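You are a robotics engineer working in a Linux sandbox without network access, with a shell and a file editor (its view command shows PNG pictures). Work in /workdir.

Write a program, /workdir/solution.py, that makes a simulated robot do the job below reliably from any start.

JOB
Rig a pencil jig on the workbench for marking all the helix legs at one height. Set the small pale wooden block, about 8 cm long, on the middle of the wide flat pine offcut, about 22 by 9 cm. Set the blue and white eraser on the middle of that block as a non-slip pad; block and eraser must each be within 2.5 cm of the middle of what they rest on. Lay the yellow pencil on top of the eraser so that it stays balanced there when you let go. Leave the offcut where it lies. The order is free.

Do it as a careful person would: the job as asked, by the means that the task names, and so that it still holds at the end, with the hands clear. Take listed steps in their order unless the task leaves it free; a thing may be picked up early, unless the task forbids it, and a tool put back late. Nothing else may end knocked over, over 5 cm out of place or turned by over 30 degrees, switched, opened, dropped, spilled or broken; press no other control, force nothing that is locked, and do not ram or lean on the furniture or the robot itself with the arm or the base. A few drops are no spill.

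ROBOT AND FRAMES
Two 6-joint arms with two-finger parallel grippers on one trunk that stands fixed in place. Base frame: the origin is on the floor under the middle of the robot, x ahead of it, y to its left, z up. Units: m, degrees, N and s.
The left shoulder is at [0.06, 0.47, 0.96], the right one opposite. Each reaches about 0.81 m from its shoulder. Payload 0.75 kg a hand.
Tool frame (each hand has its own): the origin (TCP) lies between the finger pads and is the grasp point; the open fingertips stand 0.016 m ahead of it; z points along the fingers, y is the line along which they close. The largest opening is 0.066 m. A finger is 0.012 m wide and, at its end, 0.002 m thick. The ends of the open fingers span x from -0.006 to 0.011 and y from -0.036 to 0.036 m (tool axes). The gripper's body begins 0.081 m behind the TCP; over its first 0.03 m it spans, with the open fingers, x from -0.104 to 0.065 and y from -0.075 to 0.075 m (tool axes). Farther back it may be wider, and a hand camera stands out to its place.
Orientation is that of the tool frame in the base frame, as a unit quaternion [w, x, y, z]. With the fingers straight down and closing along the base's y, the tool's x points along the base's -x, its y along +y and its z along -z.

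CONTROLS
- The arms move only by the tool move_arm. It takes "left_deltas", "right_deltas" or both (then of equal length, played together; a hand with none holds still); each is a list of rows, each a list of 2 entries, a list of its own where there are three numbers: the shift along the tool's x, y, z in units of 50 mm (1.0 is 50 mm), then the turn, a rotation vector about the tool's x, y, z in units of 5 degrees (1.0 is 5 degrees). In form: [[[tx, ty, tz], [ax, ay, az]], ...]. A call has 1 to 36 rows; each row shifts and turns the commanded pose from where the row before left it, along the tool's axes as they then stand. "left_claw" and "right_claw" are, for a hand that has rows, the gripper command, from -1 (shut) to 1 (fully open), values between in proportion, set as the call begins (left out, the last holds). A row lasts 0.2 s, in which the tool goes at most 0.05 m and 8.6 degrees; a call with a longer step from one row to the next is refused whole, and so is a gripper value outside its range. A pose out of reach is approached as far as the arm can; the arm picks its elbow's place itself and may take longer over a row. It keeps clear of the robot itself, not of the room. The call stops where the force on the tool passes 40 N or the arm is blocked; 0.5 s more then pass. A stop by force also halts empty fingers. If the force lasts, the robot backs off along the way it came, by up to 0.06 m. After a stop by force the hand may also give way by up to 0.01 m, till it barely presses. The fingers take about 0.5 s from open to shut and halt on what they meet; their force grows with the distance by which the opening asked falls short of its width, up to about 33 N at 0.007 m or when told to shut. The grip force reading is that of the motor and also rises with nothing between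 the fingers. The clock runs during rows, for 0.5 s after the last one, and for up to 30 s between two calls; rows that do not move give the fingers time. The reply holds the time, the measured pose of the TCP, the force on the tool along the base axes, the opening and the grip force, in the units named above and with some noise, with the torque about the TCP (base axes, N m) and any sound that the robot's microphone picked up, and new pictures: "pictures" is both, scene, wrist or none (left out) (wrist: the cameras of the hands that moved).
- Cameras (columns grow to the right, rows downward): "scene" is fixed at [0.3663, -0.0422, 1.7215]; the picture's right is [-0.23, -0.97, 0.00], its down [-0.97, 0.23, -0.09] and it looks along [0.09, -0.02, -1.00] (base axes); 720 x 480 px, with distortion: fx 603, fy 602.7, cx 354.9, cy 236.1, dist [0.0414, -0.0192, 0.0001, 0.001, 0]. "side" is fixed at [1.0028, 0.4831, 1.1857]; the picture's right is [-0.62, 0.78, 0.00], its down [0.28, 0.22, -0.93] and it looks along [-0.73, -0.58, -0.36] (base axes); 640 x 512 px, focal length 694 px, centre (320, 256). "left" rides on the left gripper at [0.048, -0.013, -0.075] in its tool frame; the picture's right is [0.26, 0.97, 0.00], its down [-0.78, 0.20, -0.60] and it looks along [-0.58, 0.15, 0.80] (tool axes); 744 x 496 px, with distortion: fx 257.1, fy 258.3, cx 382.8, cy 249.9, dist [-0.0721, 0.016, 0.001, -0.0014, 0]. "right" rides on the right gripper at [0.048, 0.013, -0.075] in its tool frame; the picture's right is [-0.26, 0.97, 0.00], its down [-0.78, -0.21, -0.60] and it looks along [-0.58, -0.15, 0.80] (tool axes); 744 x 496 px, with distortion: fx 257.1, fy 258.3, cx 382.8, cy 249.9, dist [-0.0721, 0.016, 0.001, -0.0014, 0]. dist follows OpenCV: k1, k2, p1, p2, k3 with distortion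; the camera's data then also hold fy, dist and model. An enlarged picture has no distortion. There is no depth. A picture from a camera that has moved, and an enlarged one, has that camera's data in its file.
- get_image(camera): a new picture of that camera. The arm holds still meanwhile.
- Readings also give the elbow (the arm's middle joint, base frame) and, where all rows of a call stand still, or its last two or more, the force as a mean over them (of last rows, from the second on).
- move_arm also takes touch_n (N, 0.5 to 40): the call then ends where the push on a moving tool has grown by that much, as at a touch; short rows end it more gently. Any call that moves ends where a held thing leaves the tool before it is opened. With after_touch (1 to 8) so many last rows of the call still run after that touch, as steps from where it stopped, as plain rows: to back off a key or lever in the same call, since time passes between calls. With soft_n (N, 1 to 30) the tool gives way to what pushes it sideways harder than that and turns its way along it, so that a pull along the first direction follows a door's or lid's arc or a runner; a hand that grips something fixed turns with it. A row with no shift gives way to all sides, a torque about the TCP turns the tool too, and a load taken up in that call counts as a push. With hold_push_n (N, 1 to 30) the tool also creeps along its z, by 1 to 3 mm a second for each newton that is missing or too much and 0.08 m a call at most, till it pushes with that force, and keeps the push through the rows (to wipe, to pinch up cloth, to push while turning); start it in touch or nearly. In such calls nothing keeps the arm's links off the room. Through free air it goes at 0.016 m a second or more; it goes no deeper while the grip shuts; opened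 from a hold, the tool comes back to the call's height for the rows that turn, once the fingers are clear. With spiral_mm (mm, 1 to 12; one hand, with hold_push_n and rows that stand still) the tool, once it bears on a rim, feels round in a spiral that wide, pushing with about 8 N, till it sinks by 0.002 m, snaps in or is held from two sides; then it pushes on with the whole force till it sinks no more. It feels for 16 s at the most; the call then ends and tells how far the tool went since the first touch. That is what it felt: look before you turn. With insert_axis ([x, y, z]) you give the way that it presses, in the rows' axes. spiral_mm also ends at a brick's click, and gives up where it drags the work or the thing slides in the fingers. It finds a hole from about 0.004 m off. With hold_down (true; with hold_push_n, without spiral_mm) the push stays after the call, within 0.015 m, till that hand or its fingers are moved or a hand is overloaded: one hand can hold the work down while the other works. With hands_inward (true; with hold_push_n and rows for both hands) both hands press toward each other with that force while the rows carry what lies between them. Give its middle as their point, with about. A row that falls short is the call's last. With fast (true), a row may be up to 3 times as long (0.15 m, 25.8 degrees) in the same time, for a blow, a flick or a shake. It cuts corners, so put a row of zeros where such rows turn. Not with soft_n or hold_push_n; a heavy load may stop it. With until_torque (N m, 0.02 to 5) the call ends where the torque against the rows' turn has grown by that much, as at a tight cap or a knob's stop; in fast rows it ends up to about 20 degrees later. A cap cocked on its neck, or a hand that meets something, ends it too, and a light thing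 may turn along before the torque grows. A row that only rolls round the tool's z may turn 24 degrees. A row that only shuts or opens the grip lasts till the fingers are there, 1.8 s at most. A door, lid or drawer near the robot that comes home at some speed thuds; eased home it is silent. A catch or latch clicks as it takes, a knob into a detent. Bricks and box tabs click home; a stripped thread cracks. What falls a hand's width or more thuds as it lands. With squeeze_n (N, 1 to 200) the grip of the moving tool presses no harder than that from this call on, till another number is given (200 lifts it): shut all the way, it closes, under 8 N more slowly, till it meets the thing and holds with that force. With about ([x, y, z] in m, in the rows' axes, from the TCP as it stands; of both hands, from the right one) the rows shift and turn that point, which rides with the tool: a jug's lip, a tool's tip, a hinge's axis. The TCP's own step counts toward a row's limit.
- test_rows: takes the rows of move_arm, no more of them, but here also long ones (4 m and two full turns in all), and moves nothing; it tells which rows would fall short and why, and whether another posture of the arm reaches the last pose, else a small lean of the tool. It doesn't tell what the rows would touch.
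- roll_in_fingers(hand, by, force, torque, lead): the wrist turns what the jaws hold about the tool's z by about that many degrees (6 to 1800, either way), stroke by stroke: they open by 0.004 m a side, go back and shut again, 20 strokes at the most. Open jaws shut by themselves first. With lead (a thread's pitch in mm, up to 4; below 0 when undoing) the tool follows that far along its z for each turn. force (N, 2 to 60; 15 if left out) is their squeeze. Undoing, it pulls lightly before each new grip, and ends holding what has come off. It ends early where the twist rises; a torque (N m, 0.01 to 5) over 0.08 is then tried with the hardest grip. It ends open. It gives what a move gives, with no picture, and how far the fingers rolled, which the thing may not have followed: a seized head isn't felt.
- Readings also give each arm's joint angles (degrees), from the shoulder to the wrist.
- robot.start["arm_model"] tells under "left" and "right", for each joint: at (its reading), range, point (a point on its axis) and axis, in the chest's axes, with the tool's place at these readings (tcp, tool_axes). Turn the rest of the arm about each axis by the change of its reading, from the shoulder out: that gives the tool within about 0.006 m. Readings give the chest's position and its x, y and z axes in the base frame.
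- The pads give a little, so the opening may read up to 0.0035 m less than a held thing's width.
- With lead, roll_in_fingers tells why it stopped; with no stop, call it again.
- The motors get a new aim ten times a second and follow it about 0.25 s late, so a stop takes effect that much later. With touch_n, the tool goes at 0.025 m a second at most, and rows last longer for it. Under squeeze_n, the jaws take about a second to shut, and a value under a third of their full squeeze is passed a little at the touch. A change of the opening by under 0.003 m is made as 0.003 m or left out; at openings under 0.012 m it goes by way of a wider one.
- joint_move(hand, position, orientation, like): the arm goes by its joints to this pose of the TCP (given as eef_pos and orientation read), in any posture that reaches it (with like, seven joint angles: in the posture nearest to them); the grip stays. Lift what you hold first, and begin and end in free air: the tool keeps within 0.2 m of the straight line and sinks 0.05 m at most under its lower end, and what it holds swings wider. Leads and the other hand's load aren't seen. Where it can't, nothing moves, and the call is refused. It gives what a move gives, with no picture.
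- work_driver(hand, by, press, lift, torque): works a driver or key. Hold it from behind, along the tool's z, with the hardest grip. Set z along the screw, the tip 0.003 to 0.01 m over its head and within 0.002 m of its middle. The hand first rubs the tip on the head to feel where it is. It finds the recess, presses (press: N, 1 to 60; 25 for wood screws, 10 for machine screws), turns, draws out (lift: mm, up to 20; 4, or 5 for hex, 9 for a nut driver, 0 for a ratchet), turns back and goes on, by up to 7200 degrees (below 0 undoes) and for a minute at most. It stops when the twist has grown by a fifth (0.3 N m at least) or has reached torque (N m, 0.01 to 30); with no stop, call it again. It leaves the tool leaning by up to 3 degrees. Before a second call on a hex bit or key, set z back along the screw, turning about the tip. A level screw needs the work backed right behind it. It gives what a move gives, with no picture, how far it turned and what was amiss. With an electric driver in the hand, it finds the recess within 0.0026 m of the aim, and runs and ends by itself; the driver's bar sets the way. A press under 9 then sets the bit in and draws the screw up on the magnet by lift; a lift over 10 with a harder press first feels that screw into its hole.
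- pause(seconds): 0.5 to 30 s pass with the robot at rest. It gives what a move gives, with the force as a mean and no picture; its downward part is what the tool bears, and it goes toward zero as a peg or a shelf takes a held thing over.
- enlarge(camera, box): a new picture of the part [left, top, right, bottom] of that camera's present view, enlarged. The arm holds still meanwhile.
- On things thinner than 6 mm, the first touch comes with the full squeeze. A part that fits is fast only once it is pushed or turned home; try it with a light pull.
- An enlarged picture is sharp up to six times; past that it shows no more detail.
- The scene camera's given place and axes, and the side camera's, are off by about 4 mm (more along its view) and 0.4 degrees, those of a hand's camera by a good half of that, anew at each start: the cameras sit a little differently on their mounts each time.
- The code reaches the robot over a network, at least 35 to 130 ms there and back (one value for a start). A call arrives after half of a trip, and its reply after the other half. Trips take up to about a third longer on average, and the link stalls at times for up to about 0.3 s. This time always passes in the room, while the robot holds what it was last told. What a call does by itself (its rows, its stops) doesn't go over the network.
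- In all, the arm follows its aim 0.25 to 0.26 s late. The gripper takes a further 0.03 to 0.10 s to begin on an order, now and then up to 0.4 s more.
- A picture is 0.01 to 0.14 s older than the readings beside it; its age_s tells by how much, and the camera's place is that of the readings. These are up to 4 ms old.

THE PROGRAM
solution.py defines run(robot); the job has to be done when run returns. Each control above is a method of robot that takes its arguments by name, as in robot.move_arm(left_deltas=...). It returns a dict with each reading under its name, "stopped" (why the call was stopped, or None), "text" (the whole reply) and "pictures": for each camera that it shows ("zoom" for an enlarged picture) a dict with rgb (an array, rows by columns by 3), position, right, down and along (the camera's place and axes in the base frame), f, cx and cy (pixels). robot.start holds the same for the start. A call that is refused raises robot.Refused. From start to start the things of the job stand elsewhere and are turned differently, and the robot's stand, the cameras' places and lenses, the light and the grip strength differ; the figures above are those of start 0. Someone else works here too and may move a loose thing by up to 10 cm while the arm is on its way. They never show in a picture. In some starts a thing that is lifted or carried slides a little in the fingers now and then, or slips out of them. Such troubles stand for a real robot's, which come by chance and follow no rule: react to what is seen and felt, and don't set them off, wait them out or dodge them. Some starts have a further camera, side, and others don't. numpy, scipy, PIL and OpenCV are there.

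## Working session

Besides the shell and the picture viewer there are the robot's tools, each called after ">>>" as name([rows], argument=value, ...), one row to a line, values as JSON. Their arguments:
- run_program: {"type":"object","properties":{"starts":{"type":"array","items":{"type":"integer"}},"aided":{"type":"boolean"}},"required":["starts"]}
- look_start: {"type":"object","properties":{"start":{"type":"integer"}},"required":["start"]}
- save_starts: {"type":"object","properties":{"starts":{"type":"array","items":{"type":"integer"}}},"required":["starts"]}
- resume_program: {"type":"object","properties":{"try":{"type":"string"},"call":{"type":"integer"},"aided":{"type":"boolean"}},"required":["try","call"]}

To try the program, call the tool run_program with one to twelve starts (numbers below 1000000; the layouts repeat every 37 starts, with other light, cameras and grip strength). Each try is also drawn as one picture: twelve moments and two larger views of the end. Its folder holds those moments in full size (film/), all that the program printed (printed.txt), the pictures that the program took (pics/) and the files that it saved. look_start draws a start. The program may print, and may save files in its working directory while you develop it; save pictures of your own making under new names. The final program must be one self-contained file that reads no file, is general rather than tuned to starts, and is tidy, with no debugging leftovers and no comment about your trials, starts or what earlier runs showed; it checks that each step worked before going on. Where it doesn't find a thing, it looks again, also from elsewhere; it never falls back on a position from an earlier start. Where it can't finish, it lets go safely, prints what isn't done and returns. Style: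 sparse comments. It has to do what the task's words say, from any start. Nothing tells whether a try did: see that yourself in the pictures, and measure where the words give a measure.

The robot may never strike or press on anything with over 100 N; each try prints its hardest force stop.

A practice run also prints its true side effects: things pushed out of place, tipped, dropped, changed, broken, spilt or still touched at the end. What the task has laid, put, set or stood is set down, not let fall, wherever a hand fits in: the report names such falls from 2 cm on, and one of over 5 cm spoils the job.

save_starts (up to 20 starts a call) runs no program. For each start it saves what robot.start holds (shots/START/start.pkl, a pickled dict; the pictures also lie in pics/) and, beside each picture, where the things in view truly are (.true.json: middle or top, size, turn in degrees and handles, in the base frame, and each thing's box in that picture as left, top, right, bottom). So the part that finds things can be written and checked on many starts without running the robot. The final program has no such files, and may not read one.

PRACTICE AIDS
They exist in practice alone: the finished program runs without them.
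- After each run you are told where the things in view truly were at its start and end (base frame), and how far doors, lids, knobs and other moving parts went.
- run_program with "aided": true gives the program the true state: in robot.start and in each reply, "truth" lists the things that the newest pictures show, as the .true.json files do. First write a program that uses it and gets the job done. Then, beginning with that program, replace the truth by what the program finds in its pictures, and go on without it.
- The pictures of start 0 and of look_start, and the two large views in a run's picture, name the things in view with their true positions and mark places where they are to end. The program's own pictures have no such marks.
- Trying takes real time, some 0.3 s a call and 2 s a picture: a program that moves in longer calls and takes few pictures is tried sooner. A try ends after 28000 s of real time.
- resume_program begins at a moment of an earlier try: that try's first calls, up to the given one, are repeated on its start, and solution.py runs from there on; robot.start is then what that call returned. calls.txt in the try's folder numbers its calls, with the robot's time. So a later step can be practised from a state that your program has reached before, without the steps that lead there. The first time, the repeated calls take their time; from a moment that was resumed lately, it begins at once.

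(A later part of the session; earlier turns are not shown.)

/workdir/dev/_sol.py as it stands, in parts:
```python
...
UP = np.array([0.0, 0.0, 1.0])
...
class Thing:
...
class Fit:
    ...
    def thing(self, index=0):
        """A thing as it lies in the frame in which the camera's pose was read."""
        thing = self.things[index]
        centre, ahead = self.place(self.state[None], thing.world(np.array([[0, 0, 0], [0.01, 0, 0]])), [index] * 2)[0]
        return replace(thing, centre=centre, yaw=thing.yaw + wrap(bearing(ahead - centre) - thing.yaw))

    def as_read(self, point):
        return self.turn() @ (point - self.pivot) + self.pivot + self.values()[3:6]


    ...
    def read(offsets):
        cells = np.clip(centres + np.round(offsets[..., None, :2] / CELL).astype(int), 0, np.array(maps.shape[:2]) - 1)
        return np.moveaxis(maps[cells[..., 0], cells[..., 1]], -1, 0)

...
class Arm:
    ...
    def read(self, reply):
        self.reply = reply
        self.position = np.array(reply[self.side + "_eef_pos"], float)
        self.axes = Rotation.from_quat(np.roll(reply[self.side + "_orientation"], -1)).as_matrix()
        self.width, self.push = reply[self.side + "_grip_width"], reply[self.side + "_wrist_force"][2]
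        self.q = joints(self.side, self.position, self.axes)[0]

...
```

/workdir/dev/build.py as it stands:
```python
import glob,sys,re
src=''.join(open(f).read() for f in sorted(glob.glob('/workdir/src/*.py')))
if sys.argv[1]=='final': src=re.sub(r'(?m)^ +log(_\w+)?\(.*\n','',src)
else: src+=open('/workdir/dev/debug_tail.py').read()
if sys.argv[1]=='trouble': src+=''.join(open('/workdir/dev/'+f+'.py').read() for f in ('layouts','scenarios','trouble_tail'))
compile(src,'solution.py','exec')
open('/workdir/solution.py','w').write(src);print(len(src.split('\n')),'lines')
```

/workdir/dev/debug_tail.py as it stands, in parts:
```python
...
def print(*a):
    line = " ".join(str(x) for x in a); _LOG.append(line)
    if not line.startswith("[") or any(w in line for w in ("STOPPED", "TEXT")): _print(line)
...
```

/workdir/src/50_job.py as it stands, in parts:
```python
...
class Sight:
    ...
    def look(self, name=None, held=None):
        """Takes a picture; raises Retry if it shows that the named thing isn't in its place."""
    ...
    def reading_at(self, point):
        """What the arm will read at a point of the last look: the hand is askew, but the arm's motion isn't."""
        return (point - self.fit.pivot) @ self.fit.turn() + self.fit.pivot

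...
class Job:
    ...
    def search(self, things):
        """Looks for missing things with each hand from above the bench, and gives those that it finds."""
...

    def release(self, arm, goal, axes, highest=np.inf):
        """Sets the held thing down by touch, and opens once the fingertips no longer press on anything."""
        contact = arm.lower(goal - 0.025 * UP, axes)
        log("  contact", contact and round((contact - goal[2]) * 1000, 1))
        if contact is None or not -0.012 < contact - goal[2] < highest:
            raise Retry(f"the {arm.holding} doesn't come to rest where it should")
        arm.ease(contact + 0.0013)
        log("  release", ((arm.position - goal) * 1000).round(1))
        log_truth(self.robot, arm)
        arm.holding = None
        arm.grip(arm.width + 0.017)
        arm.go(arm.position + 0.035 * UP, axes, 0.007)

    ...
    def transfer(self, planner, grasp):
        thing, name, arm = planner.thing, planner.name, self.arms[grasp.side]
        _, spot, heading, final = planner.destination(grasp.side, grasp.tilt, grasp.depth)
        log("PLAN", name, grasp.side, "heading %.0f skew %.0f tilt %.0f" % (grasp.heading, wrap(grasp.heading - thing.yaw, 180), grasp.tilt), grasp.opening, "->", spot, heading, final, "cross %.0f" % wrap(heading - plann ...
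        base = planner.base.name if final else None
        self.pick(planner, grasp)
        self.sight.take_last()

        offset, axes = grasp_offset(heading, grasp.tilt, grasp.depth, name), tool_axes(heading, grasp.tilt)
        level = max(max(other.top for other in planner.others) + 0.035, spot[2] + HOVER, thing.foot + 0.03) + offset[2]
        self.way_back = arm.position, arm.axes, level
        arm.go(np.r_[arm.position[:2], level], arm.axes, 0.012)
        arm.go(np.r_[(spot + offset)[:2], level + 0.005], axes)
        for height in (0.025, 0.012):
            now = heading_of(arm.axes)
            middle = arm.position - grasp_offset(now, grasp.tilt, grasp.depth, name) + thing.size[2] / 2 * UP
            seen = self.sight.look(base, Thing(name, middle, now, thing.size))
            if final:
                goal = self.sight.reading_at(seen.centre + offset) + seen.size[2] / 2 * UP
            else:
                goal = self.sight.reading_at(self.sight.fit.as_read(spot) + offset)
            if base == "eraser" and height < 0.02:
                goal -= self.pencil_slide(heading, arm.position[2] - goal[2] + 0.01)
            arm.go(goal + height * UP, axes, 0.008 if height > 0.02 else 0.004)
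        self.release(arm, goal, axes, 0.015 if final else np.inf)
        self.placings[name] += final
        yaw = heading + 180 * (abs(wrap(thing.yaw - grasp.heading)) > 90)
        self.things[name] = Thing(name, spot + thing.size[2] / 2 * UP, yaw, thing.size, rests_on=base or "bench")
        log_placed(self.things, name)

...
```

```bash
cd /workdir && cat src/10_vision.py; cat dev/debug_tail.py
```

```text
# ---------------------------------------------------------------- fitting outlines to pictures

SLEEVE_LENGTH, SLEEVE_SHIFT = 0.038, -0.010
YELLOW_LENGTH, PENCIL_RADIUS = 0.142, 0.0037
PALE, BLUE, YELLOW, FAINT, AGAINST_PALE = range(5)
EDGE_GAINS = np.array([[11.0, 2.5, 2.5, 18.0, 0.15, 0.5],
                       [2.5, 0.0, 0.0, 3.0, 0.0, 0.5],
                       [-2.5, 0.0, 0.0, -4.0, 0.0, 0.5],
                       [0.0, 0.0, 4.0, 0.0, 1.0, 0.5],
                       [-3.0, 0.0, 6.0, 18.0, 0.0, -0.5]], np.float32)
WORK_AREA = (0.34, 0.84, -0.50, 0.58)


def plane_grid(cell, z):
    x0, x1, y0, y1 = WORK_AREA
    x, y = np.meshgrid(np.arange(x0, x1, cell), np.arange(y0, y1, cell), indexing="ij")
    return np.stack([x, y, np.full_like(x, z)], -1)


def edge_likeness(light, blue, tint, kinds):
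    """From -1 to 1: how well inward steps in brightness and blueness, at this blueness, suit each kind of edge."""
    gains = EDGE_GAINS[kinds]
    x = gains[..., 0] * blue + gains[..., 1] * light + gains[..., 2] * np.abs(light)
    x = x * np.clip(gains[..., 3] * (tint + gains[..., 5] * blue) + gains[..., 4], 0.1, 1.0)
    return x / (1 + np.abs(x))


class View:
    """A picture with its camera, as brightness and colour ratios relative to the bench."""

    def __init__(self, picture):
        self.position = np.array(picture["position"], float)
        self.axes = np.array([picture["right"], picture["down"], picture["along"]], float)
        self.focal = np.array([picture["f"], picture.get("fy", picture["f"])], float)
        self.middle = np.array([picture["cx"], picture["cy"]], float)
        self.dist = np.zeros(5) if picture.get("dist") is None else np.array(picture["dist"], float)
        rgb = np.asarray(picture["rgb"], np.float32)[..., :3] + 12
        self.shape = rgb.shape[:2]
        self.colour = np.log(np.dstack([rgb.mean(axis=2), rgb[..., 2] / rgb[..., 1], rgb[..., 0] / rgb[..., 1]]))
        smooth = cv2.GaussianBlur(self.colour, (0, 0), 0.8)
        pixels = self.project(plane_grid(0.005, BENCH_Z)[12:72].reshape(-1, 3))
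        pixels = pixels[self.inside(pixels)]
        samples = self.sample(smooth, pixels) if len(pixels) > 50 else smooth[::8, ::8].reshape(-1, 3)
        bench = np.median(samples[samples[:, 0] > np.percentile(samples[:, 0], 85) - 0.4], axis=0)
        self.colour -= bench
        self.light, self.blue, self.red = np.moveaxis(smooth - bench, 2, 0)
        strong_blue = self.blue - self.red > np.maximum(0.56, 0.3 - 0.5 * self.light)
        self.sleeve = strong_blue & (self.red < -0.15) & (self.light > -1.6)
        self.yellow = (self.blue < -0.28) & (np.abs(self.red) < 0.2) & (self.light > -0.9)
        self.hidden = np.zeros(self.shape, bool)
        self.slopes = {}

    @staticmethod
    def grown(mask, pixels):
        kernel = cv2.getStructuringElement(cv2.MORPH_ELLIPSE, (2 * pixels + 1,) * 2)
        return cv2.dilate(mask.astype(np.uint8), kernel) > 0

    def hide(self, mask, margin):
        self.hidden |= self.grown(mask, margin)
        self.slopes = {}

    def hide_fingers(self):
        dark = (self.light < -0.85) & (self.blue > -0.3) & ~self.grown(self.sleeve, 2)
        self.hide(~self.grown(~dark, 2), 5)

    def project(self, points):
        c = (points - self.position) @ self.axes.T
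        depth = np.maximum(c[..., 2], 1e-4)
        x, y = np.clip(c[..., 0] / depth, -9, 9), np.clip(c[..., 1] / depth, -9, 9)
        k1, k2, p1, p2, k3 = self.dist
        r = np.minimum(x * x + y * y, 4.0)
        gain = 1 + r * (k1 + r * (k2 + r * k3))
        x, y = x * gain + 2 * p1 * x * y + p2 * (r + 2 * x * x), y * gain + 2 * p2 * x * y + p1 * (r + 2 * y * y)
        return np.stack([x, y], -1) * self.focal + self.middle

    def silhouette(self, thing, margin):
        corners = np.array([(x, y, z) for x in np.linspace(-1, 1, 9) for y in (-1, 1) for z in (-1, 1)])
        pixels = self.project(thing.world(corners * (thing.size / 2 + margin)))
        return cv2.fillConvexPoly(np.zeros(self.shape, np.uint8), cv2.convexHull(pixels.astype(np.int32)), 1) > 0

    def inside(self, pixels, border=2):
        return np.all((pixels >= border) & (pixels <= np.array(self.shape[::-1]) - 1 - border), axis=-1)

    @staticmethod
    def sample(image, pixels, outside=0.0):
        count = pixels[..., 0].size
        table = np.zeros((count // 1024 + 1, 1024, 2), np.float32)
        table.reshape(-1, 2)[:count] = pixels.reshape(-1, 2)
        values = cv2.remap(np.asarray(image, np.float32), table, None, cv2.INTER_LINEAR, borderValue=(outside,) * 4)
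        return values.reshape(-1, *image.shape[2:])[:count].reshape(pixels.shape[:-1] + image.shape[2:])

    def slope(self, blur):
        """Gradients of brightness and blueness as step heights; blueness; and how much isn't hidden."""
        if blur not in self.slopes:
            weight = (~self.hidden).astype(np.float32)[..., None]
            cover = np.maximum(cv2.GaussianBlur(weight, (0, 0), blur)[..., None], 1e-3)
            smooth = cv2.GaussianBlur(np.clip(self.colour[..., :2], -0.9, 0.9) * weight, (0, 0), blur) / cover
            down, right = np.gradient(smooth, axis=(0, 1))
            steps = np.dstack([right, down]) * weight * np.float32(2.5 * np.hypot(blur, 1.0))
            self.slopes[blur] = steps, np.dstack([smooth[..., 1], weight])
        return self.slopes[blur]

    def evidence(self, pixels, normals, kinds, blur, expected=0.0):
        steps, levels = (self.sample(image, pixels) for image in self.slope(blur))
        light = steps[..., 0] * normals[..., 0] + steps[..., 2] * normals[..., 1]
        blue = steps[..., 1] * normals[..., 0] + steps[..., 3] * normals[..., 1]
        return edge_likeness(light, blue, levels[..., 0], kinds) - expected * levels[..., 1]


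def box_edges(box, eye):
    """Edges of a box that face the eye: both ends, a point on their inner side, and whether top or outline."""
    half, seen = box.size / 2, box.local(eye)
    for along in range(3):
        a, b = [axis for axis in range(3) if axis != along]
        for sa in (-1, 1):
            for sb in (-1, 1):
                facing = (sa * seen[a] > half[a], sb * seen[b] > half[b])
                if any(facing):
                    ends = np.zeros((2, 3))
                    ends[:, along], ends[:, a], ends[:, b] = (-half[along], half[along]), sa * half[a], sb * half[b]
                    top = b == 2 and sb == 1 and facing[1]
                    inner = ends.mean(axis=0) * ([0, 0, 1] if top else 0.0)
                    yield box.world(ends), box.world(inner), top, not all(facing)


def sleeve_of(eraser):
    centre = eraser.world(np.array([SLEEVE_SHIFT, 0, 0]))
    return replace(eraser, centre=centre, size=np.r_[SLEEVE_LENGTH, eraser.size[1:]])


def model_edges(thing, eye):
    """The edges by which a thing is known: ends, a point on their inner side, kind, kind before the offcut, weight."""
    if thing.name == "pencil":
        ends = thing.world(np.array([[-0.5, 0, 0], [0.5, 0, 0]]) * YELLOW_LENGTH)
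        across = np.cross(ends[1] - ends[0], thing.centre - eye)
        across *= PENCIL_RADIUS / np.linalg.norm(across)
        for sign in (-1, 1):
            yield ends + sign * across, thing.centre, YELLOW, YELLOW, 1.0
        for end in ends:
            yield end + np.outer([-0.6, 0.6], across), thing.centre, YELLOW, YELLOW, 4.5
    elif thing.name == "eraser":
        for ends, inner, top, outline in box_edges(sleeve_of(thing), eye):
            lengthwise = np.ptp(thing.local(ends)[:, 0]) > SLEEVE_LENGTH / 2
            if outline if lengthwise else top:
                yield ends, inner, BLUE, BLUE, 1.5
        length = thing.size[0] / 2 - SLEEVE_SHIFT - SLEEVE_LENGTH / 2 - 0.001
        white = replace(thing, centre=thing.world(np.array([SLEEVE_SHIFT + (SLEEVE_LENGTH + length) / 2, 0, 0])),
                        size=np.r_[length, thing.size[1:] - 0.001])
        for ends, inner, top, _ in box_edges(white, eye):
            if top and white.local(ends)[:, 0].max() > 0:
                yield ends, inner, PALE, PALE, 0.7
    else:
        for ends, inner, top, outline in box_edges(replace(thing, size=thing.size - [0.001, 0.001, 0.0]), eye):
            kind = PALE if top else FAINT
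            yield ends, inner, kind, AGAINST_PALE if outline else kind, 1.0 if top else 0.5


def behind(points, eye, thing):
    """Which points the thing hides from the eye."""
    start, ray = thing.local(eye), thing.local(points) - thing.local(eye)
    ray = np.where(np.abs(ray) < 1e-9, 1e-9, ray)
    half = thing.size / 2 + [0.0015, 0.0015, 0.0]
    near, far = np.sort([(-half - start) / ray, (half - start) / ray], axis=0)
    return (near.max(axis=1) < far.min(axis=1)) & (near.max(axis=1) < 0.995)


def doubts(things, camera=(0.0, 0.0)):
    """Covariance of the camera's turn and shift, and of each thing's place, height and yaw."""
    sigmas = np.r_[[np.radians(camera[0])] * 3, [camera[1]] * 3,
                   np.ravel([(place, place, height, np.radians(yaw)) for place, height, yaw in things])]
    return np.diag(sigmas ** 2 + 1e-12)


class Fit:
    """Fits known things to a picture, letting each of them and the camera's pose vary within their doubts."""

    def __init__(self, view, things, covariance, mean=0.0, pivot=np.zeros(3), screens=()):
        self.view, self.things, self.pivot = view, things, pivot
        self.screens = list(things) + list(screens)
        self.mean, self.spread = mean, np.linalg.cholesky(covariance)
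        self.state = np.zeros(len(covariance))
        self.information = np.eye(len(covariance))
        self.outline()

    def values(self, states=None):
        return self.mean + (self.state if states is None else states) @ self.spread.T

    def covariance(self):
        return self.spread @ np.linalg.solve(self.information, self.spread.T)

    def outline(self):
        """Points along the edges that are in sight at the present state."""
        eye = self.turn().T @ (self.view.position - self.pivot - self.values()[3:6]) + self.pivot
        rows, number = [np.zeros((0, 9))], 0
        for index, thing in enumerate(self.things):
            for ends, inner, kind, kind_before_offcut, weight in model_edges(thing, eye):
                line = np.linspace(ends[0], ends[1], 200)[8:-8]
                pixels = self.view.project(self.place(self.state[None], line, np.full(len(line), index))[0])
                seen = self.view.inside(pixels, -25)
                kinds = np.full(len(line), kind)
                for other in self.screens:
                    if other is not thing:
                        seen &= ~behind(line, eye, other)
                        if other.name == "offcut":
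                            kinds[behind(2 * line - eye, eye, other)] = kind_before_offcut
                tangent = np.gradient(pixels, axis=0)
                run = np.cumsum(np.linalg.norm(tangent, axis=1) * seen)
                number += 1
                if run[-1] < 1.5:
                    continue
                count = int(np.clip(min(run[-1] / 5, np.linalg.norm(ends[1] - ends[0]) / 0.0015), 2, 14))
                pick = np.searchsorted(run, (np.arange(count) + 0.5) / count * run[-1])
                normals = tangent[pick, ::-1] * [1, -1] / np.linalg.norm(tangent[pick], axis=1)[:, None]
                step = line[pick] + 0.02 * (inner - line[pick])
                inward = self.view.project(self.place(self.state[None], step, np.full(count, index))[0]) - pixels[pick]
                normals *= np.sign((normals * inward).sum())
                rows.append(np.c_[line[pick], normals, kinds[pick], np.tile([weight, index, number], (count, 1))])
        rows = np.vstack(rows)
        self.points, self.normals, self.weights = rows[:, :3], rows[:, 3:5], rows[:, 6]
        self.kinds, self.owners, self.edges = rows[:, [5, 7, 8]].astype(int).T

    def place(self, states, points, owners):
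        """Where points of the things lie in the frame in which the camera's pose was read, for each state."""
        values = self.values(states)
        own = values[:, 6:].reshape(len(states), -1, 4)[:, owners]
        arms = points - np.array([thing.centre for thing in self.things])[owners]
        sin, cos = np.sin(own[..., 3:]), np.cos(own[..., 3:])
        moved = points + own[..., :3] + sin * np.cross(UP, arms) + (cos - 1) * arms * [1, 1, 0]
        turns = Rotation.from_rotvec(values[:, :3]).as_matrix()
        return (moved - self.pivot) @ np.swapaxes(turns, 1, 2) + self.pivot + values[:, None, 3:6]

    def pixels(self, states):
        return self.view.project(self.place(states, self.points, self.owners))

    def score(self, states, blur):
        evidence = self.view.evidence(self.pixels(states), self.normals, self.kinds, blur, expected=0.2)
        return evidence @ self.weights - 0.5 * (states ** 2).sum(axis=1)

    def settle(self, states, windows):
        """Gauss-Newton steps toward the best edge within each window (pixels) along the normals."""
        unit = np.eye(len(self.state))
        for window in windows:
            nudged = self.pixels(np.vstack([states[0], states[0] + 0.01 * unit]))
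            jacobian = ((nudged[1:] - nudged[0]) * self.normals).sum(axis=-1).T / 0.01
            offsets = np.linspace(-window, window, 15)
            probes = self.pixels(states)[:, :, None] + offsets[:, None] * self.normals[:, None]
            blur = 2.0 if window > 5 else 1.0
            evidence = self.view.evidence(probes, self.normals[:, None], self.kinds[:, None], blur)
            pull = np.exp(25 * (evidence - 0.12 * (offsets / window) ** 2))
            gap = (pull * offsets).sum(axis=-1) / pull.sum(axis=-1)
            trust = strength = np.clip(evidence.max(axis=-1) - 0.1, 0, 1) ** 2 * self.weights
            for _ in range(3):
                weighted = trust[:, :, None] * jacobian
                normal = np.swapaxes(weighted, 1, 2) @ jacobian
                gradient = np.einsum("kmi,km->ki", weighted, gap) - states
                change = np.linalg.solve(normal + unit, gradient[..., None])[..., 0]
                trust = strength / (1 + ((gap - change @ jacobian.T) / (0.25 * window)) ** 2)
            states = states + change
        self.information = unit + 0.2 * normal[0]
        return states

    def solve(self, tries=0):
        if not len(self.points):
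            return self
        states = self.state[None]
        if tries:
            random = np.random.default_rng(0)
            for spread, blur, keep in ((1.0, 8.0, 64), (0.35, 4.0, 64), (0.15, 4.0, 16)):
                parents = states[random.integers(len(states), size=tries)]
                cloud = np.vstack([states, parents + spread * random.normal(size=parents.shape)])
                scores = np.concatenate([self.score(part, blur) for part in np.array_split(cloud, tries // 250 + 1)])
                states = cloud[np.argsort(-scores)[:keep]]
                if spread == 1.0:
                    states = self.settle(np.vstack([states, self.state]), (14, 10))
            states = self.settle(np.vstack([states, self.state]), (10, 7))
        states = self.settle(states, (5, 3.5))
        self.state = states[self.score(states, 1.0).argmax()]
        self.outline()
        if len(self.points):
            self.state = self.settle(self.state[None], (5, 3.5, 2.5))[0]
        return self

    def quality(self, index=0):
        """How well a thing's clear edges show; not a number where too few of them are in sight."""
        if not len(self.points):
            return np.nan
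        pixels = self.pixels(self.state[None])[0]
        probes = pixels[:, None] + np.array([-1.0, 0.0, 1.0])[:, None] * self.normals[:, None]
        evidence = self.view.evidence(probes, self.normals[:, None], self.kinds[:, None], 1.0).max(axis=1)
        shown = self.view.inside(pixels) & (self.view.sample(self.view.grown(self.view.hidden, 2), pixels) < 0.5)
        usable = shown & (self.owners == index) & (self.kinds != FAINT)
        if len(np.unique(self.edges[usable])) < 2 or usable.sum() < 6:
            return np.nan
        return float(np.average(evidence[usable], weights=self.weights[usable]))

    def turn(self):
        return Rotation.from_rotvec(self.values()[:3]).as_matrix()

    def thing(self, index=0):
        """A thing as it lies in the frame in which the camera's pose was read."""
        thing = self.things[index]
        centre, ahead = self.place(self.state[None], thing.world(np.array([[0, 0, 0], [0.01, 0, 0]])), [index] * 2)[0]
        return replace(thing, centre=centre, yaw=thing.yaw + wrap(bearing(ahead - centre) - thing.yaw))

    def as_read(self, point):
        return self.turn() @ (point - self.pivot) + self.pivot + self.values()[3:6]

import pickle as _pickle
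np.set_printoptions(suppress=True, precision=4, linewidth=220)
_NOW = [0.0, 0]
_TRUTH = {}
_REC = []
def log(*a): print("[%d %.0f]" % (_NOW[1], _NOW[0]), *a)
def _truth(things):
    th = {}
    for t in things or []:
        n = {'pine offcut': 'offcut', 'riser block': 'block', 'eraser': 'eraser', 'pencil': 'pencil'}.get(t['name'])
        if n and not (n == 'pencil' and t['size'][0] < 0.17 and t['centre'][0] > 0.75): th[n] = t
    return th
def log_survey(things):
    out = []
    for n, t in things.items():
        e = ((t.centre - _TRUTH[n]['centre']) * 1000).round().astype(int).tolist() if n in _TRUTH else ''
        out.append(f"{n} {t.centre.round(3)} {t.yaw:.0f} on {t.rests_on} {e}")
    log("SURVEY", " | ".join(out))
def log_look(sight, name):
    f = sight.fit; v = f.values(); arm = sight.arm
    _REC[-1]['fit'] = dict(pixels=f.pixels(f.state[None])[0] if len(f.points) else [], prior=f.pixels(0 * f.state[None])[0] if len(f.points) else [], hidden=np.packbits(f.view.hidden),
                           things=[vars(t) for t in f.things], mean=f.mean, spread=f.spread, pivot=f.pivot, values=v, name=name, holding=arm.holding)
    held = ''
    if arm.holding in _TRUTH:
        t = _TRUTH[arm.holding]; held = f"held {(turn_z(heading_of(arm.axes)).T @ (np.array(t['centre']) - arm.position) * 1000).round(1)} {np.round(t['size'], 3)}"
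    log("LOOK", name, "rot", np.degrees(v[:3]).round(1), "t", (v[3:6] * 1000).round(1), " ".join(f"{t.name[:3]} {f.quality(i):.2f}" for i, t in enumerate(f.things)), held)
def log_truth(robot, arm):
    if 'truth' in robot.start:
        robot.get_image(camera=arm.side)
        if arm.holding in _TRUTH: log("  true before release", arm.holding, _TRUTH[arm.holding]['centre'], _TRUTH[arm.holding]['size'])
def log_slide(fit, pencil, job):
    t = ''
    if 'pencil' in _TRUTH and 'eraser' in _TRUTH: t = (turn_z(pencil.yaw).T @ (np.array(_TRUTH['pencil']['centre']) - _TRUTH['eraser']['centre']) * 1000).round(1)
    _REC[-1]['slide'] = dict(pencil=vars(pencil), true=t)
    log("SLIDE", (pencil.local(fit.thing().centre) * 1000).round(1), "q %.2f" % fit.quality(), "true", t)
def log_forget(things):
    pass
def log_placed(things, name):
    if name in _TRUTH and 'offcut' in _TRUTH:
        e = (things[name].centre - things['offcut'].centre) - (np.array(_TRUTH[name]['centre']) - _TRUTH['offcut']['centre'])
        log("PLACED", name, "err", (e * 1000).round(1), "yaw %.1f" % wrap(things[name].yaw - _TRUTH[name]['yaw'], 180))
class Recorder:
    def __init__(self, robot):
        self._r = robot; self.start = robot.start; self.Refused = robot.Refused
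    def __getattr__(self, name):
        f = getattr(self._r, name)
        def call(**kw):
            r = f(**kw)
            _NOW[:] = r.get('time', _NOW[0]), _NOW[1] + 1
            e = {k: v for k, v in r.items() if k not in ('pictures', 'text')}
            e['pictures'] = {c: {k: v for k, v in p.items() if k != 'rgb'} for c, p in (r.get('pictures') or {}).items()}
            e['call'] = name; e['kw'] = kw
            if e['pictures']: _TRUTH.clear(); _TRUTH.update(_truth(r.get('truth')))
            if r.get('stopped'): log("STOPPED", r['stopped'])
            for line in r.get('text', '').split('\n'):
                if any(w in line.lower() for w in ('sound', 'hear', 'thud', 'microph', 'short')): log("TEXT", line)
            _REC.append(e)
            return r
        return call
_run = run
_print = print
import sys as _sys
_LOG = []
def print(*a):
    line = " ".join(str(x) for x in a); _LOG.append(line)
    if not line.startswith("[") or any(w in line for w in ("STOPPED", "TEXT")): _print(line)
def run(robot):
    try: _run(Recorder(robot))
    finally:
        _pickle.dump(_REC, open('log.pkl', 'wb')); open('log.txt', 'w').write("\n".join(_LOG) + "\n")
```

```bash
cd /workdir && cat > dev/relaystat.py <<'E'
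import glob,re,numpy as np
rows=[]
for f in sorted(glob.glob('runs/0[12]*_start*/log.txt')):
    if int(f[5:8])<14: continue
    L=open(f).read().split('\n'); looks=[]; plan=None
    for i,l in enumerate(L):
        if 'PLAN' in l: looks=[]; plan=l
        m=re.search(r'LOOK None rot \[(.*?)\] t \[(.*?)\](.*)held',l)
        if m: looks.append((np.array(m[2].split(),float),m[3]))
        m=re.search(r'  contact (\S+)',l)
        if m and len(looks)==2:
            c=np.nan if m[1]=='None' else float(m[1])
            pl=[x for x in L[i:i+30] if 'PLACED' in x]
            rows.append((c,c+looks[1][0][2]-looks[0][0][2]))
            print(f[5:17],plan.split()[3],'contact vs 2nd %.1f  vs 1st %.1f'%rows[-1],'dxy',(looks[1][0]-looks[0][0])[:2].round(1),pl[0].split('PLACED')[1] if pl else '')
            looks=[]
r=np.array(rows); print(len(r),np.nanmean(r,0),np.nanstd(r,0),np.nanmin(r,0),np.nanmax(r,0))
E
python dev/relaystat.py
```

```text
014_start37/ eraser contact vs 2nd 0.4  vs 1st 0.5 dxy [0.3 0.3]  eraser err [ 1.6 -2.7 -5.5] yaw 3.0
014_start38/ pencil contact vs 2nd 5.8  vs 1st 4.6 dxy [0.3 0.4]  pencil err [ 1.1 -3.9 -2. ] yaw 5.0
014_start38/ pencil contact vs 2nd 0.7  vs 1st -0.9 dxy [ 0.  -4.5]  pencil err [-3.2 -6.3 -2. ] yaw 1.0
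014_start39/ block contact vs 2nd -2.6  vs 1st -3.0 dxy [ 0.  -0.2]  block err [-0.4 -1.5 -3.5] yaw 1.0
014_start39/ eraser contact vs 2nd 2.8  vs 1st 1.4 dxy [-0.1 -1.8]  eraser err [ 0.5 -0.4 -2.5] yaw 1.0
014_start42/ eraser contact vs 2nd -0.7  vs 1st 0.9 dxy [-1.3  0.1]  eraser err [ 0.8 -2.6 -1.5] yaw 1.0
014_start43/ eraser contact vs 2nd 10.4  vs 1st 2.3 dxy [-1.6 -6.2]  eraser err [-2.5 -1.4 -1.5] yaw 0.0
014_start43/ pencil contact vs 2nd 8.3  vs 1st 8.5 dxy [ 0.  -0.3]  pencil err [-3.6 -0.4 -2. ] yaw 1.0
015_start39/ eraser contact vs 2nd 3.7  vs 1st 5.0 dxy [ 0.1 -2.3]  eraser err [-1.5  0.6 -2.5] yaw 1.0
017_start39/ eraser contact vs 2nd 5.6  vs 1st 6.8 dxy [-0.2 -0.1]  eraser err [-2.5  0.6 -3.5] yaw 1.0
018_start37/ eraser contact vs 2nd 2.8  vs 1st 2.9 dxy [ 0.1 -0.2]  eraser err [ 1.6 -1.7 -2.5] yaw 4.0
018_start38/ block contact vs 2nd -2.6  vs 1st -0.6 dxy [-0.1  1.8]  block err [ 4.3 -3.8 -1.5] yaw 3.0
018_start38/ pencil contact vs 2nd 8.5  vs 1st 9.3 dxy [0.7 1.9]  pencil err [-1.8 -3.8 -2. ] yaw 4.0
018_start39/ block contact vs 2nd -2.9  vs 1st -4.6 dxy [ 0.3 -0.3]  block err [-2.2 -3.6 -1.5] yaw 1.0
018_start39/ eraser contact vs 2nd 7.1  vs 1st 5.6 dxy [-0.3 -1.6]  eraser err [-0.3  0.5 -2.5] yaw 1.0
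018_start39/ eraser contact vs 2nd 2.1  vs 1st 2.8 dxy [-0.3  0.2]  eraser err [ 0.7  1.5 -3.5] yaw -2.0
018_start74/ eraser contact vs 2nd 1.6  vs 1st 1.3 dxy [-0.5  1.4]  eraser err [ 2.5  1.  -2.5] yaw 4.0
018_start75/ pencil contact vs 2nd 2.2  vs 1st 1.1 dxy [0.3 0.2]  pencil err [-2.8 -6.9 -2. ] yaw 4.0
018_start76/ block contact vs 2nd 0.3  vs 1st -0.4 dxy [0.5 0.5]  block err [-5.2 -0.9 -2.5] yaw 1.0
018_start76/ eraser contact vs 2nd 7.3  vs 1st 4.1 dxy [-4.8 -1.4]  eraser err [-2.4 -0.7 -2.5] yaw 1.0
018_start79/ eraser contact vs 2nd -1.4  vs 1st -0.5 dxy [-0.3  0.3]  eraser err [ 4.1 -6.  -1.5] yaw 1.0
018_start80/ eraser contact vs 2nd 4.6  vs 1st -1.5 dxy [-0.1 -3. ]  eraser err [-0.1  2.4 -2.5] yaw 0.0
018_start80/ pencil contact vs 2nd 3.3  vs 1st 5.9 dxy [-0.9 -1.6]  pencil err [-2.2  2.5 -3. ] yaw 1.0
021_start123 eraser contact vs 2nd 6.3  vs 1st 6.4 dxy [0.8 3.2]  eraser err [ 2.2 -5.3 -1.5] yaw -1.0
021_start125 block contact vs 2nd 4.8  vs 1st 3.9 dxy [0.6 0.8]  block err [-4.3 -3.1 -2.5] yaw -1.0
021_start125 eraser contact vs 2nd 6.6  vs 1st 7.0 dxy [-0.6  1.5]  eraser err [-2.3 -6.1 -3.5] yaw 0.0
021_start126 block contact vs 2nd 0.1  vs 1st 2.2 dxy [1.  0.5]  block err [ 0.7  2.4 -1.5] yaw -1.0
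021_start127 pencil contact vs 2nd -0.3  vs 1st 0.8 dxy [ 0.3 -0.8]  pencil err [-3.8 -0.1 -2. ] yaw 1.0
021_start128 eraser contact vs 2nd -9.2  vs 1st 1.4 dxy [ 1.5 -5.8]  eraser err [-2.9 -1.3 -3.5] yaw 4.0
021_start129 pencil contact vs 2nd 2.5  vs 1st 3.6 dxy [-3.9 -0.2]  pencil err [-7.3 -3.7 -3. ] yaw -1.0
021_start130 pencil contact vs 2nd -1.2  vs 1st -0.8 dxy [1.4 0.3]  pencil err [ 1.6 -0.5 -2. ] yaw 4.0
021_start131 eraser contact vs 2nd -2.3  vs 1st 4.0 dxy [-6.9 -4.8]  eraser err [ 2.3  2.6 -2.5] yaw 4.0
021_start133 block contact vs 2nd -3.0  vs 1st -1.8 dxy [0.4 0.4]  block err [-2.3 -4.  -1.5] yaw 0.0
021_start133 eraser contact vs 2nd 3.3  vs 1st 2.5 dxy [1. 0.]  eraser err [-1.3 -1.8 -2.5] yaw -2.0
022_start138 pencil contact vs 2nd 4.8  vs 1st 6.0 dxy [0.3 1.4]  pencil err [-3.  -5.3 -2. ] yaw 4.0
022_start139 eraser contact vs 2nd 8.7  vs 1st 9.5 dxy [ 0.2 -0.7]  eraser err [ 3.3 -1.9 -1.5] yaw -3.0
022_start144 eraser contact vs 2nd 3.4  vs 1st 3.3 dxy [1.2 1.1]  eraser err [-2.2 -0.9 -3.5] yaw -2.0
025_start162 block contact vs 2nd -5.7  vs 1st -6.5 dxy [ 0.1 -0.4]  block err [-0.9 -2.2 -2.5] yaw -1.0
025_start162 eraser contact vs 2nd 3.2  vs 1st 3.7 dxy [0.  0.2]  eraser err [-1.1 -5.2 -3.5] yaw -1.0
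025_start165 eraser contact vs 2nd -13.4  vs 1st 0.8 dxy [-0.7 -3.3] 
025_start165 eraser contact vs 2nd -13.1  vs 1st 2.4 dxy [-0.2 -3.8] 
025_start165 eraser contact vs 2nd -3.1  vs 1st 4.7 dxy [ 0.2 -3.7]  eraser err [-2.9  6.8 -2.5] yaw 4.0
025_start170 block contact vs 2nd 0.3  vs 1st 1.2 dxy [0.6 0.7]  block err [-1.2 -3.  -2.5] yaw 1.0
025_start170 eraser contact vs 2nd 3.7  vs 1st 6.5 dxy [1.9 2.8]  eraser err [ 0.8 -2.  -2.5] yaw -2.0
44 [1.44772727 2.55227273] [5.16898481 3.45723804] [-13.4  -6.5] [10.4  9.5]
```

```bash
cd /workdir && cp -r src dev/src_025 && python - <<'E'
p='src/50_job.py'; s=open(p).read()
def sub(a,b):
    global s
    assert s.count(a)==1,a
    s=s.replace(a,b)
sub("def release(self, arm, goal, axes, highest=np.inf):","def release(self, arm, goal, axes, on_base=False):")
sub("if contact is None or not -0.012 < contact - goal[2] < highest:","if contact is None or on_base and not -0.012 < contact - goal[2] < 0.015:")
sub("""            seen = self.sight.look(base, Thing(name, middle, now, thing.size))
            if final:
                goal = self.sight.reading_at(seen.centre + offset) + seen.size[2] / 2 * UP
            else:
                goal = self.sight.reading_at(self.sight.fit.as_read(spot) + offset)
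""","""            held = Thing(name, middle, now, thing.size)
            if final:
                seen = self.sight.look(base, held)
                goal = self.sight.reading_at(seen.centre + offset) + seen.size[2] / 2 * UP
            elif height > 0.02:
                self.sight.look(held=held)
                goal = self.sight.reading_at(self.sight.fit.as_read(spot) + offset)
""")
sub("self.release(arm, goal, axes, 0.015 if final else np.inf)","self.release(arm, goal, axes, on_base=final)")
open(p,'w').write(s)
E
diff dev/src_025/50_job.py src/50_job.py; python dev/build.py debug; cat src/20_survey.py
```

```text
213c213
<     def release(self, arm, goal, axes, highest=np.inf):
---
>     def release(self, arm, goal, axes, on_base=False):
217c217
<         if contact is None or not -0.012 < contact - goal[2] < highest:
---
>         if contact is None or on_base and not -0.012 < contact - goal[2] < 0.015:
252c252
<             seen = self.sight.look(base, Thing(name, middle, now, thing.size))
---
>             held = Thing(name, middle, now, thing.size)
253a254
>                 seen = self.sight.look(base, held)
255c256,257
<             else:
---
>             elif height > 0.02:
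>                 self.sight.look(held=held)
260c262
<         self.release(arm, goal, axes, 0.015 if final else np.inf)
---
>         self.release(arm, goal, axes, on_base=final)
1395 lines


# ---------------------------------------------------------------- finding the things

CELL = 0.002
SEEN, SEEN_ON_WOOD, SEEN_UNDER_LOAD = 0.3, 0.42, 0.2


def overhead(view, image, z, outside=0.0):
    """The picture laid out on a level plane, rows along x and columns along y."""
    return view.sample(image, view.project(plane_grid(CELL, z)), outside)


def cell_position(cells, z):
    cells = np.asarray(cells, float)
    return np.concatenate([cells * CELL + WORK_AREA[::2], np.full_like(cells[..., :1], z)], -1)


def patches(mask, z, bridge):
    """Middle, yaw, length and width of each patch of an overhead mask, largest first."""
    count, labels = cv2.connectedComponents(View.grown(mask, bridge).astype(np.uint8))
    found = [np.argwhere(mask & (labels == label)) for label in range(1, count)]
    for cells in sorted(found, key=len, reverse=True)[:6]:
        if len(cells) >= 20:
            middle, sides, yaw = cv2.minAreaRect(cells.astype(np.float32))
            yield cell_position(middle, z), yaw + 90 * (sides[1] > sides[0]), max(sides) * CELL, min(sides) * CELL


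def pencil_guesses(view):
    size = np.array(SIZES["pencil"])
    z = BENCH_Z + size[2] / 2
    for middle, yaw, length, width in patches(overhead(view, view.yellow, z) > 0.4, z, 4):
        if 0.06 < length < 0.2 and width < 0.02:
            missing = max(YELLOW_LENGTH - length, 0.0) / 2
            for shift in (0.0,) if missing < 0.006 else (0.0, -missing, missing):
                yield Thing("pencil", middle + shift * turn_z(yaw)[:, 0], yaw, size)


def eraser_guesses(view):
    flat = np.array(SIZES["eraser"])
    z = BENCH_Z + flat[2]
    for middle, yaw, length, width in patches(overhead(view, view.sleeve, z) > 0.4, z, 5):
        if 0.02 < length < 0.065 and width < 0.045:
            for size in (flat, flat[[0, 2, 1]]):
                for turned in yaw + np.array([0, 180] if length > 1.4 * width else [0, 90, 180, 270]):
                    yield Thing("eraser", middle - SLEEVE_SHIFT * turn_z(turned)[:, 0] - size[2] / 2 * UP, turned, size)


def wood_guesses(view, name, offcut, least):
    """The likeliest place for a pale top face of this thing's size that isn't part of something larger."""
    size = np.array(SIZES[name])
    z = BENCH_Z + size[2]
    colour = cv2.GaussianBlur(overhead(view, np.clip(view.colour[..., :2], -0.9, 0.9), z, -0.9), (0, 0), 1.2)
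    unseen = ~view.inside(view.project(plane_grid(CELL, z)))
    covered = View.grown(unseen | (overhead(view, view.hidden, z) > 0.1), 1)
    pale = (colour[..., 1] > 0.035) & (colour[..., 0] > -0.6) & ~covered
    foreign = pale & ~View.grown(covered, 2) | unseen
    filled = np.where(covered & ~unseen, 0.8, pale).astype(np.float32)
    if offcut:
        own = overhead(view, view.silhouette(offcut, 0.0), z) > 0.5
        foreign &= ~View.grown(own, 2)
        covered |= View.grown(own, 2) & View.grown(~own, 3)
    slopes = np.gradient(colour * 4, axis=(0, 1))
    maps = np.dstack([*slopes, colour[..., 1], covered, filled, foreign]).astype(np.float32)
    centres = 2 * np.argwhere(cv2.blur(filled, (int(0.7 * size[1] / CELL),) * 2)[::2, ::2] > 0.7)
    if not len(centres):
        return

    def read(offsets):
        cells = np.clip(centres + np.round(offsets[..., None, :2] / CELL).astype(int), 0, np.array(maps.shape[:2]) - 1)
        return np.moveaxis(maps[cells[..., 0], cells[..., 1]], -1, 0)

    outward = np.array([[1.0, 0, 0], [0, 1, 0], [-1, 0, 0], [0, -1, 0]])
    rim = (outward[:, None] + np.linspace(-0.8, 0.8, 6)[:, None] * np.roll(outward, 1, axis=0)[:, None]) * size / 2
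    yaws, scores = np.linspace(0, 180, int(size[0] / 0.0036), endpoint=False), []
    for yaw in yaws:
        points, normals = rim @ turn_z(yaw).T, (outward @ turn_z(yaw).T)[:, None]
        light_x, blue_x, light_y, blue_y, tint, hidden = read(points)[:6]
        nx, ny = -normals[..., :1], -normals[..., 1:2]
        likeness = edge_likeness(light_x * nx + light_y * ny, blue_x * nx + blue_y * ny, tint, PALE)
        sides = np.where(hidden, 0.1, likeness).mean(axis=1)
        inside = read(0.6 * points[:, ::2])[6].mean(axis=(0, 1))
        beyond = read(points[:, 1:5] + 0.012 * normals)[7].mean(axis=1)
        scores.append((sides.mean(axis=0) + 0.5 * sides.min(axis=0)) * inside * (1 - 0.8 * beyond.max(axis=0)))
    turn, index = np.unravel_index(np.argmax(scores), np.shape(scores))
    log("  guess", name, round(float(np.max(scores)), 2))
    if np.max(scores) > least:
        yield Thing(name, cell_position(centres[index], z) - size[2] / 2 * UP, yaws[turn], size)


def rested(thing, eye, others):
    """A thing whose top face is seen, slid along the line of sight till the others or the bench bear it."""
    def on_level(z):
        top = np.r_[thing.centre[:2], thing.top]
        return top + (eye - top) * (z + thing.size[2] - top[2]) / (eye[2] - top[2]) - thing.size[2] / 2 * UP

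    for other in sorted(others, key=lambda other: -other.top):
        if other.name != "pencil" and other.distance(on_level(other.top), 2) < 0:
            return replace(thing, centre=on_level(other.top), pitch=0.0, rests_on=other.name)
    return replace(thing, centre=on_level(BENCH_Z), pitch=0.0, rests_on="bench")


def propped(thing, others):
    """The thing with one end raised, where it lies across the edge of something higher."""
    along = np.linspace(-0.5, 0.5, 41) * thing.size[0]
    line = thing.world(np.outer(along, [1, 0, 0]))
    floor = np.full(len(line), thing.foot)
    for other in others:
        if other.name != "pencil":
            floor = np.where(other.distance(line, 2) < -0.002, np.maximum(floor, other.top), floor)
    if floor.max() < thing.foot + 0.005:
        return thing
    slopes = np.linspace(-0.8, 0.8, 161)
    heights = (floor - np.outer(slopes, along)).max(axis=1)
    lowest = heights.argmin()
    return replace(thing, centre=thing.centre + (heights[lowest] - thing.foot) * UP,
                   pitch=np.degrees(np.arctan(slopes[lowest])), rests_on="an edge")


def sleeve_match(view, eraser):
    """How well the blue near an eraser agrees with where its sleeve would be, from 0 to 1."""
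    sleeve = view.silhouette(sleeve_of(eraser), -0.0005) & ~view.hidden
    near = view.silhouette(eraser, 0.015) & view.grown(view.sleeve, 2) & ~view.hidden
    blue = (view.blue > 0.3) & (view.red < -0.13) & near
    return (sleeve & blue).sum() / max((sleeve | blue).sum(), 1)


def best_fit(view, guesses, below, expected, loaded):
    """The best fitting guess, set down on what lies below it; None if none is good enough."""
    best, found = -np.inf, None
    for guess in [*guesses, *filter(None, [expected])]:
        settled = guess is expected and loaded
        doubt = doubts([(0.002, 0.0, 2.0) if settled else (0.005 if guess is expected else 0.003, 0.0, 4.0)])
        fit = Fit(view, [rested(guess, view.position, below)], doubt, screens=below).solve(tries=300)
        thing, merit = rested(fit.thing(), view.position, below), fit.quality() + (0.06 if guess is expected else 0.0)
        if thing.name == "eraser":
            lay_flat_there = expected and not expected.on_its_side and expected.distance(thing.centre) < 0.005
            merit += sleeve_match(view, fit.thing()) - (0.5 if lay_flat_there else 0.1) * thing.on_its_side
        wood_on_wood = (thing.name, thing.rests_on) == ("block", "offcut")
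        least = SEEN_UNDER_LOAD if settled else SEEN_ON_WOOD if wood_on_wood else SEEN
        ends = view.project(thing.world(np.outer([-0.4, 0.4], [thing.size[0], 0, 0])))
        log("  try", thing.name, guess is expected, thing.rests_on, round(fit.quality(), 2))
        if fit.quality() > least and merit > best and view.inside(ends).all():
            best, found = merit, propped(thing, below)
    log("  find", found and found.name, round(best, 2))
    return found


def bears_something(name, things):
    return any(thing.rests_on == name for thing in things.values())


def view_without(picture, *things):
    view = View(picture)
    for thing in filter(None, things):
        view.hide(view.silhouette(thing, 0.0005), 1)
    return view


def find_all(picture, known, expected, least=0.45):
    """The known things, completed by those that this picture shows."""
    things = dict(known)

    def find(name, view, guesses, supports):
        below = [supports[other] for other in list(SIZES)[:list(SIZES).index(name)] if supports.get(other)]
        return known.get(name) or best_fit(view, guesses, below, expected.get(name) if name != "pencil" else None,
                                           bears_something(name, expected))

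    whole = View(picture)
    pencil = find("pencil", whole, pencil_guesses(whole), expected | known)
    under_pencil = view_without(picture, pencil)
    wood = view_without(picture, pencil, find("eraser", under_pencil, eraser_guesses(whole), expected | known))
    things["offcut"] = find("offcut", wood, wood_guesses(wood, "offcut", None, least), things)
    things["block"] = find("block", wood, wood_guesses(wood, "block", things["offcut"], least), things)
    things["eraser"] = find("eraser", under_pencil, eraser_guesses(whole), things)
    things["pencil"] = find("pencil", whole, pencil_guesses(whole), things)
    return {name: thing for name, thing in things.items() if thing}


def front_edge(view):
    """The first overhead row that lies on the bench: the last one where the brightness rises all along y."""
    near = plane_grid(CELL, BENCH_Z)[:95]
    pixels = view.project(near)
    light = view.sample(view.light, pixels[:, view.inside(pixels).all(axis=0) & (np.abs(near[0, :, 1]) < 0.33)])
    return np.flatnonzero(np.median(light[3:] - light[:-3], axis=1) > 0.1).max(initial=0) + 1


def room_map(view, things):
    """A function that tells how far points are from the bench's edge and from clutter on it."""
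    light, blue, red = (overhead(view, image, BENCH_Z, -9.0) for image in (view.light, view.blue, view.red))
    bare = (light > -0.8) & (np.abs(blue) < 0.12) & (np.abs(red) < 0.09)
    for thing in things.values():
        bare |= overhead(view, view.silhouette(thing, 0.004), BENCH_Z) > 0.5
    bare = ~View.grown(~View.grown(bare, 3), 3)
    bare[:front_edge(view)] = False
    room = cv2.distanceTransform(bare.astype(np.uint8), cv2.DIST_L2, 5) * CELL
    return lambda points: View.sample(room, (points[..., :2] - WORK_AREA[::2])[..., ::-1] / CELL)
```

>>> run_program(starts=[165,128,131,139,162,138], aided=true)

```text
start 165: the program ran to its end; ended at 258 s after 227 calls; force stops 0; side effects: none; picture: runs/026_start165/film.png
truly, at the start (base frame, m): riser block middle [0.517, 0.017, 0.819], turned 0.0 degrees; pine offcut middle [0.606, 0.135, 0.809], turned -164.0 degrees; eraser middle [0.619, -0.141, 0.806], turned 0.0 degrees; pencil middle [0.593, 0.338, 0.803], turned 142.0 degrees
truly, at the end (base frame, m): riser block middle [0.606, 0.133, 0.838], turned -24.0 degrees; pine offcut middle [0.606, 0.135, 0.809], turned -164.0 degrees; eraser middle [0.606, 0.131, 0.863], turned 154.0 degrees; pencil middle [0.601, 0.131, 0.872], turned 152.0 degrees
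The jig is rigged.

start 128: the program ran to its end; ended at 289 s after 220 calls; force stops 0; side effects: none; picture: runs/026_start128/film.png
truly, at the start (base frame, m): riser block middle [0.517, 0.017, 0.819], turned 0.0 degrees; pine offcut middle [0.606, 0.135, 0.809], turned -164.0 degrees; eraser middle [0.619, -0.141, 0.806], turned 0.0 degrees; pencil middle [0.593, 0.338, 0.803], turned 142.0 degrees
truly, at the end (base frame, m): riser block middle [0.609, 0.133, 0.838], turned -24.0 degrees; pine offcut middle [0.606, 0.135, 0.809], turned -164.0 degrees; eraser middle [0.617, 0.132, 0.863], turned 169.0 degrees; pencil middle [0.614, 0.131, 0.872], turned 168.0 degrees
truly, parts that move: first batten screw turns from 0 (shut) to 1800 (open) degrees: -0 at the start, -0 to -0 on the way, -0 at the end
Trouble: the eraser isn't where it should be.
The jig is rigged.

start 131: the program ran to its end; ended at 263 s after 210 calls; force stops 0; side effects: none; picture: runs/026_start131/film.png
truly, at the start (base frame, m): riser block middle [0.451, -0.034, 0.819], turned 0.0 degrees; pine offcut middle [0.579, 0.137, 0.809], turned 6.0 degrees; eraser middle [0.571, -0.14, 0.806], turned 0.0 degrees; pencil middle [0.534, 0.285, 0.803], turned -39.0 degrees
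truly, at the end (base frame, m): riser block middle [0.578, 0.135, 0.838], turned -22.0 degrees; pine offcut middle [0.579, 0.137, 0.809], turned 6.0 degrees; eraser middle [0.584, 0.133, 0.863], turned 150.0 degrees; pencil middle [0.583, 0.132, 0.872], turned -29.0 degrees
truly, parts that move: second batten screw turns from 0 (shut) to 1800 (open) degrees: 1440 at the start, 1440 to 1440 on the way, 1440 at the end; second screw shank slides from 0 (shut) to 14 (open) mm: 11.2 at the start, 11.2 to 11.2 on the way, 11.2 at the end; third batten screw turns from 0 (shut) to 1800 (open) degrees: 1440 at the start, 1440 to 1440 on the way, 1440 at the end; first batten screw turns from 0 (shut) to 1800 (open) degrees: -0 at the start, -0 to -0 on the way, -0 at the end
The jig is rigged.

start 139: the program ran to its end; ended at 263 s after 212 calls; force stops 0; side effects: none; picture: runs/026_start139/film.png
truly, at the start (base frame, m): riser block middle [0.538, 0.026, 0.819], turned 0.0 degrees; pine offcut middle [0.567, 0.132, 0.809], turned -2.0 degrees; eraser middle [0.665, -0.162, 0.806], turned 0.0 degrees; pencil middle [0.57, 0.319, 0.803], turned -131.0 degrees
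truly, at the end (base frame, m): riser block middle [0.569, 0.128, 0.838], turned -22.0 degrees; pine offcut middle [0.567, 0.132, 0.809], turned -2.0 degrees; eraser middle [0.568, 0.127, 0.863], turned 158.0 degrees; pencil middle [0.57, 0.125, 0.872], turned 157.0 degrees
truly, parts that move: second batten screw turns from 0 (shut) to 1800 (open) degrees: 1440 at the start, 1440 to 1440 on the way, 1440 at the end; third batten screw turns from 0 (shut) to 1800 (open) degrees: 1440 at the start, 1440 to 1440 on the way, 1440 at the end; first batten screw turns from 0 (shut) to 1800 (open) degrees: -0 at the start, -0 to -0 on the way, -0 at the end; fourth batten screw turns from 0 (shut) to 1800 (open) degrees: -0 at the start, -0 to -0 on the way, -0 at the end
The jig is rigged.

start 162: the program ran to its end; ended at 327 s after 255 calls; force stops 0; side effects: none; picture: runs/026_start162/film.png
truly, at the start (base frame, m): riser block middle [0.467, -0.099, 0.819], turned 0.0 degrees; pine offcut middle [0.578, 0.018, 0.809], turned 164.0 degrees; eraser middle [0.644, -0.113, 0.806], turned 0.0 degrees; pencil middle [0.478, 0.224, 0.803], turned 2.0 degrees
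truly, at the end (base frame, m): riser block middle [0.584, 0.019, 0.838], turned 142.0 degrees; pine offcut middle [0.578, 0.018, 0.809], turned 164.0 degrees; eraser middle [0.587, 0.02, 0.863], turned 143.0 degrees; pencil middle [0.588, 0.021, 0.872], turned -37.0 degrees
truly, parts that move: first batten screw turns from 0 (shut) to 1800 (open) degrees: -0 at the start, -0 to -0 on the way, -0 at the end; second batten screw turns from 0 (shut) to 1800 (open) degrees: 1440 at the start, 1440 to 1440 on the way, 1440 at the end; second screw shank slides from 0 (shut) to 14 (open) mm: 11.2 at the start, 11.2 to 11.2 on the way, 11.2 at the end
Trouble: the eraser isn't where it should be.
The jig is rigged.

start 138: the program ran to its end; ended at 255 s after 211 calls; force stops 0; side effects: none; picture: runs/026_start138/film.png
truly, at the start (base frame, m): riser block middle [0.626, -0.216, 0.819], turned 0.0 degrees; pine offcut middle [0.539, -0.042, 0.809], turned 178.0 degrees; eraser middle [0.493, -0.238, 0.806], turned 0.0 degrees; pencil middle [0.483, 0.175, 0.803], turned -144.0 degrees
truly, at the end (base frame, m): riser block middle [0.537, -0.038, 0.838], turned 38.0 degrees; pine offcut middle [0.539, -0.042, 0.809], turned 178.0 degrees; eraser middle [0.536, -0.035, 0.863], turned 39.0 degrees; pencil middle [0.537, -0.031, 0.872], turned 39.0 degrees
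truly, parts that move: first batten screw turns from 0 (shut) to 1800 (open) degrees: -0 at the start, -0 to -0 on the way, -0 at the end
The jig is rigged.
```

```bash
cd /workdir && python dev/build.py final && cp solution.py dev/final_027.py && grep -n "log\|truth\|open(\|pickle" solution.py; awk 'length>120' solution.py | wc -l; diff dev/final_023.py solution.py
```

```text
1304 lines
119:        self.colour = np.log(np.dstack([rgb.mean(axis=2), rgb[..., 2] / rgb[..., 1], rgb[..., 0] / rgb[..., 1]]))
0
1199c1199
<     def release(self, arm, goal, axes, highest=np.inf):
---
>     def release(self, arm, goal, axes, on_base=False):
1202c1202
<         if contact is None or not -0.012 < contact - goal[2] < highest:
---
>         if contact is None or on_base and not -0.012 < contact - goal[2] < 0.015:
1233c1233
<             seen = self.sight.look(base, Thing(name, middle, now, thing.size))
---
>             held = Thing(name, middle, now, thing.size)
1234a1235
>                 seen = self.sight.look(base, held)
1236c1237,1238
<             else:
---
>             elif height > 0.02:
>                 self.sight.look(held=held)
1241c1243
<         self.release(arm, goal, axes, 0.015 if final else np.inf)
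---
>         self.release(arm, goal, axes, on_base=final)
```

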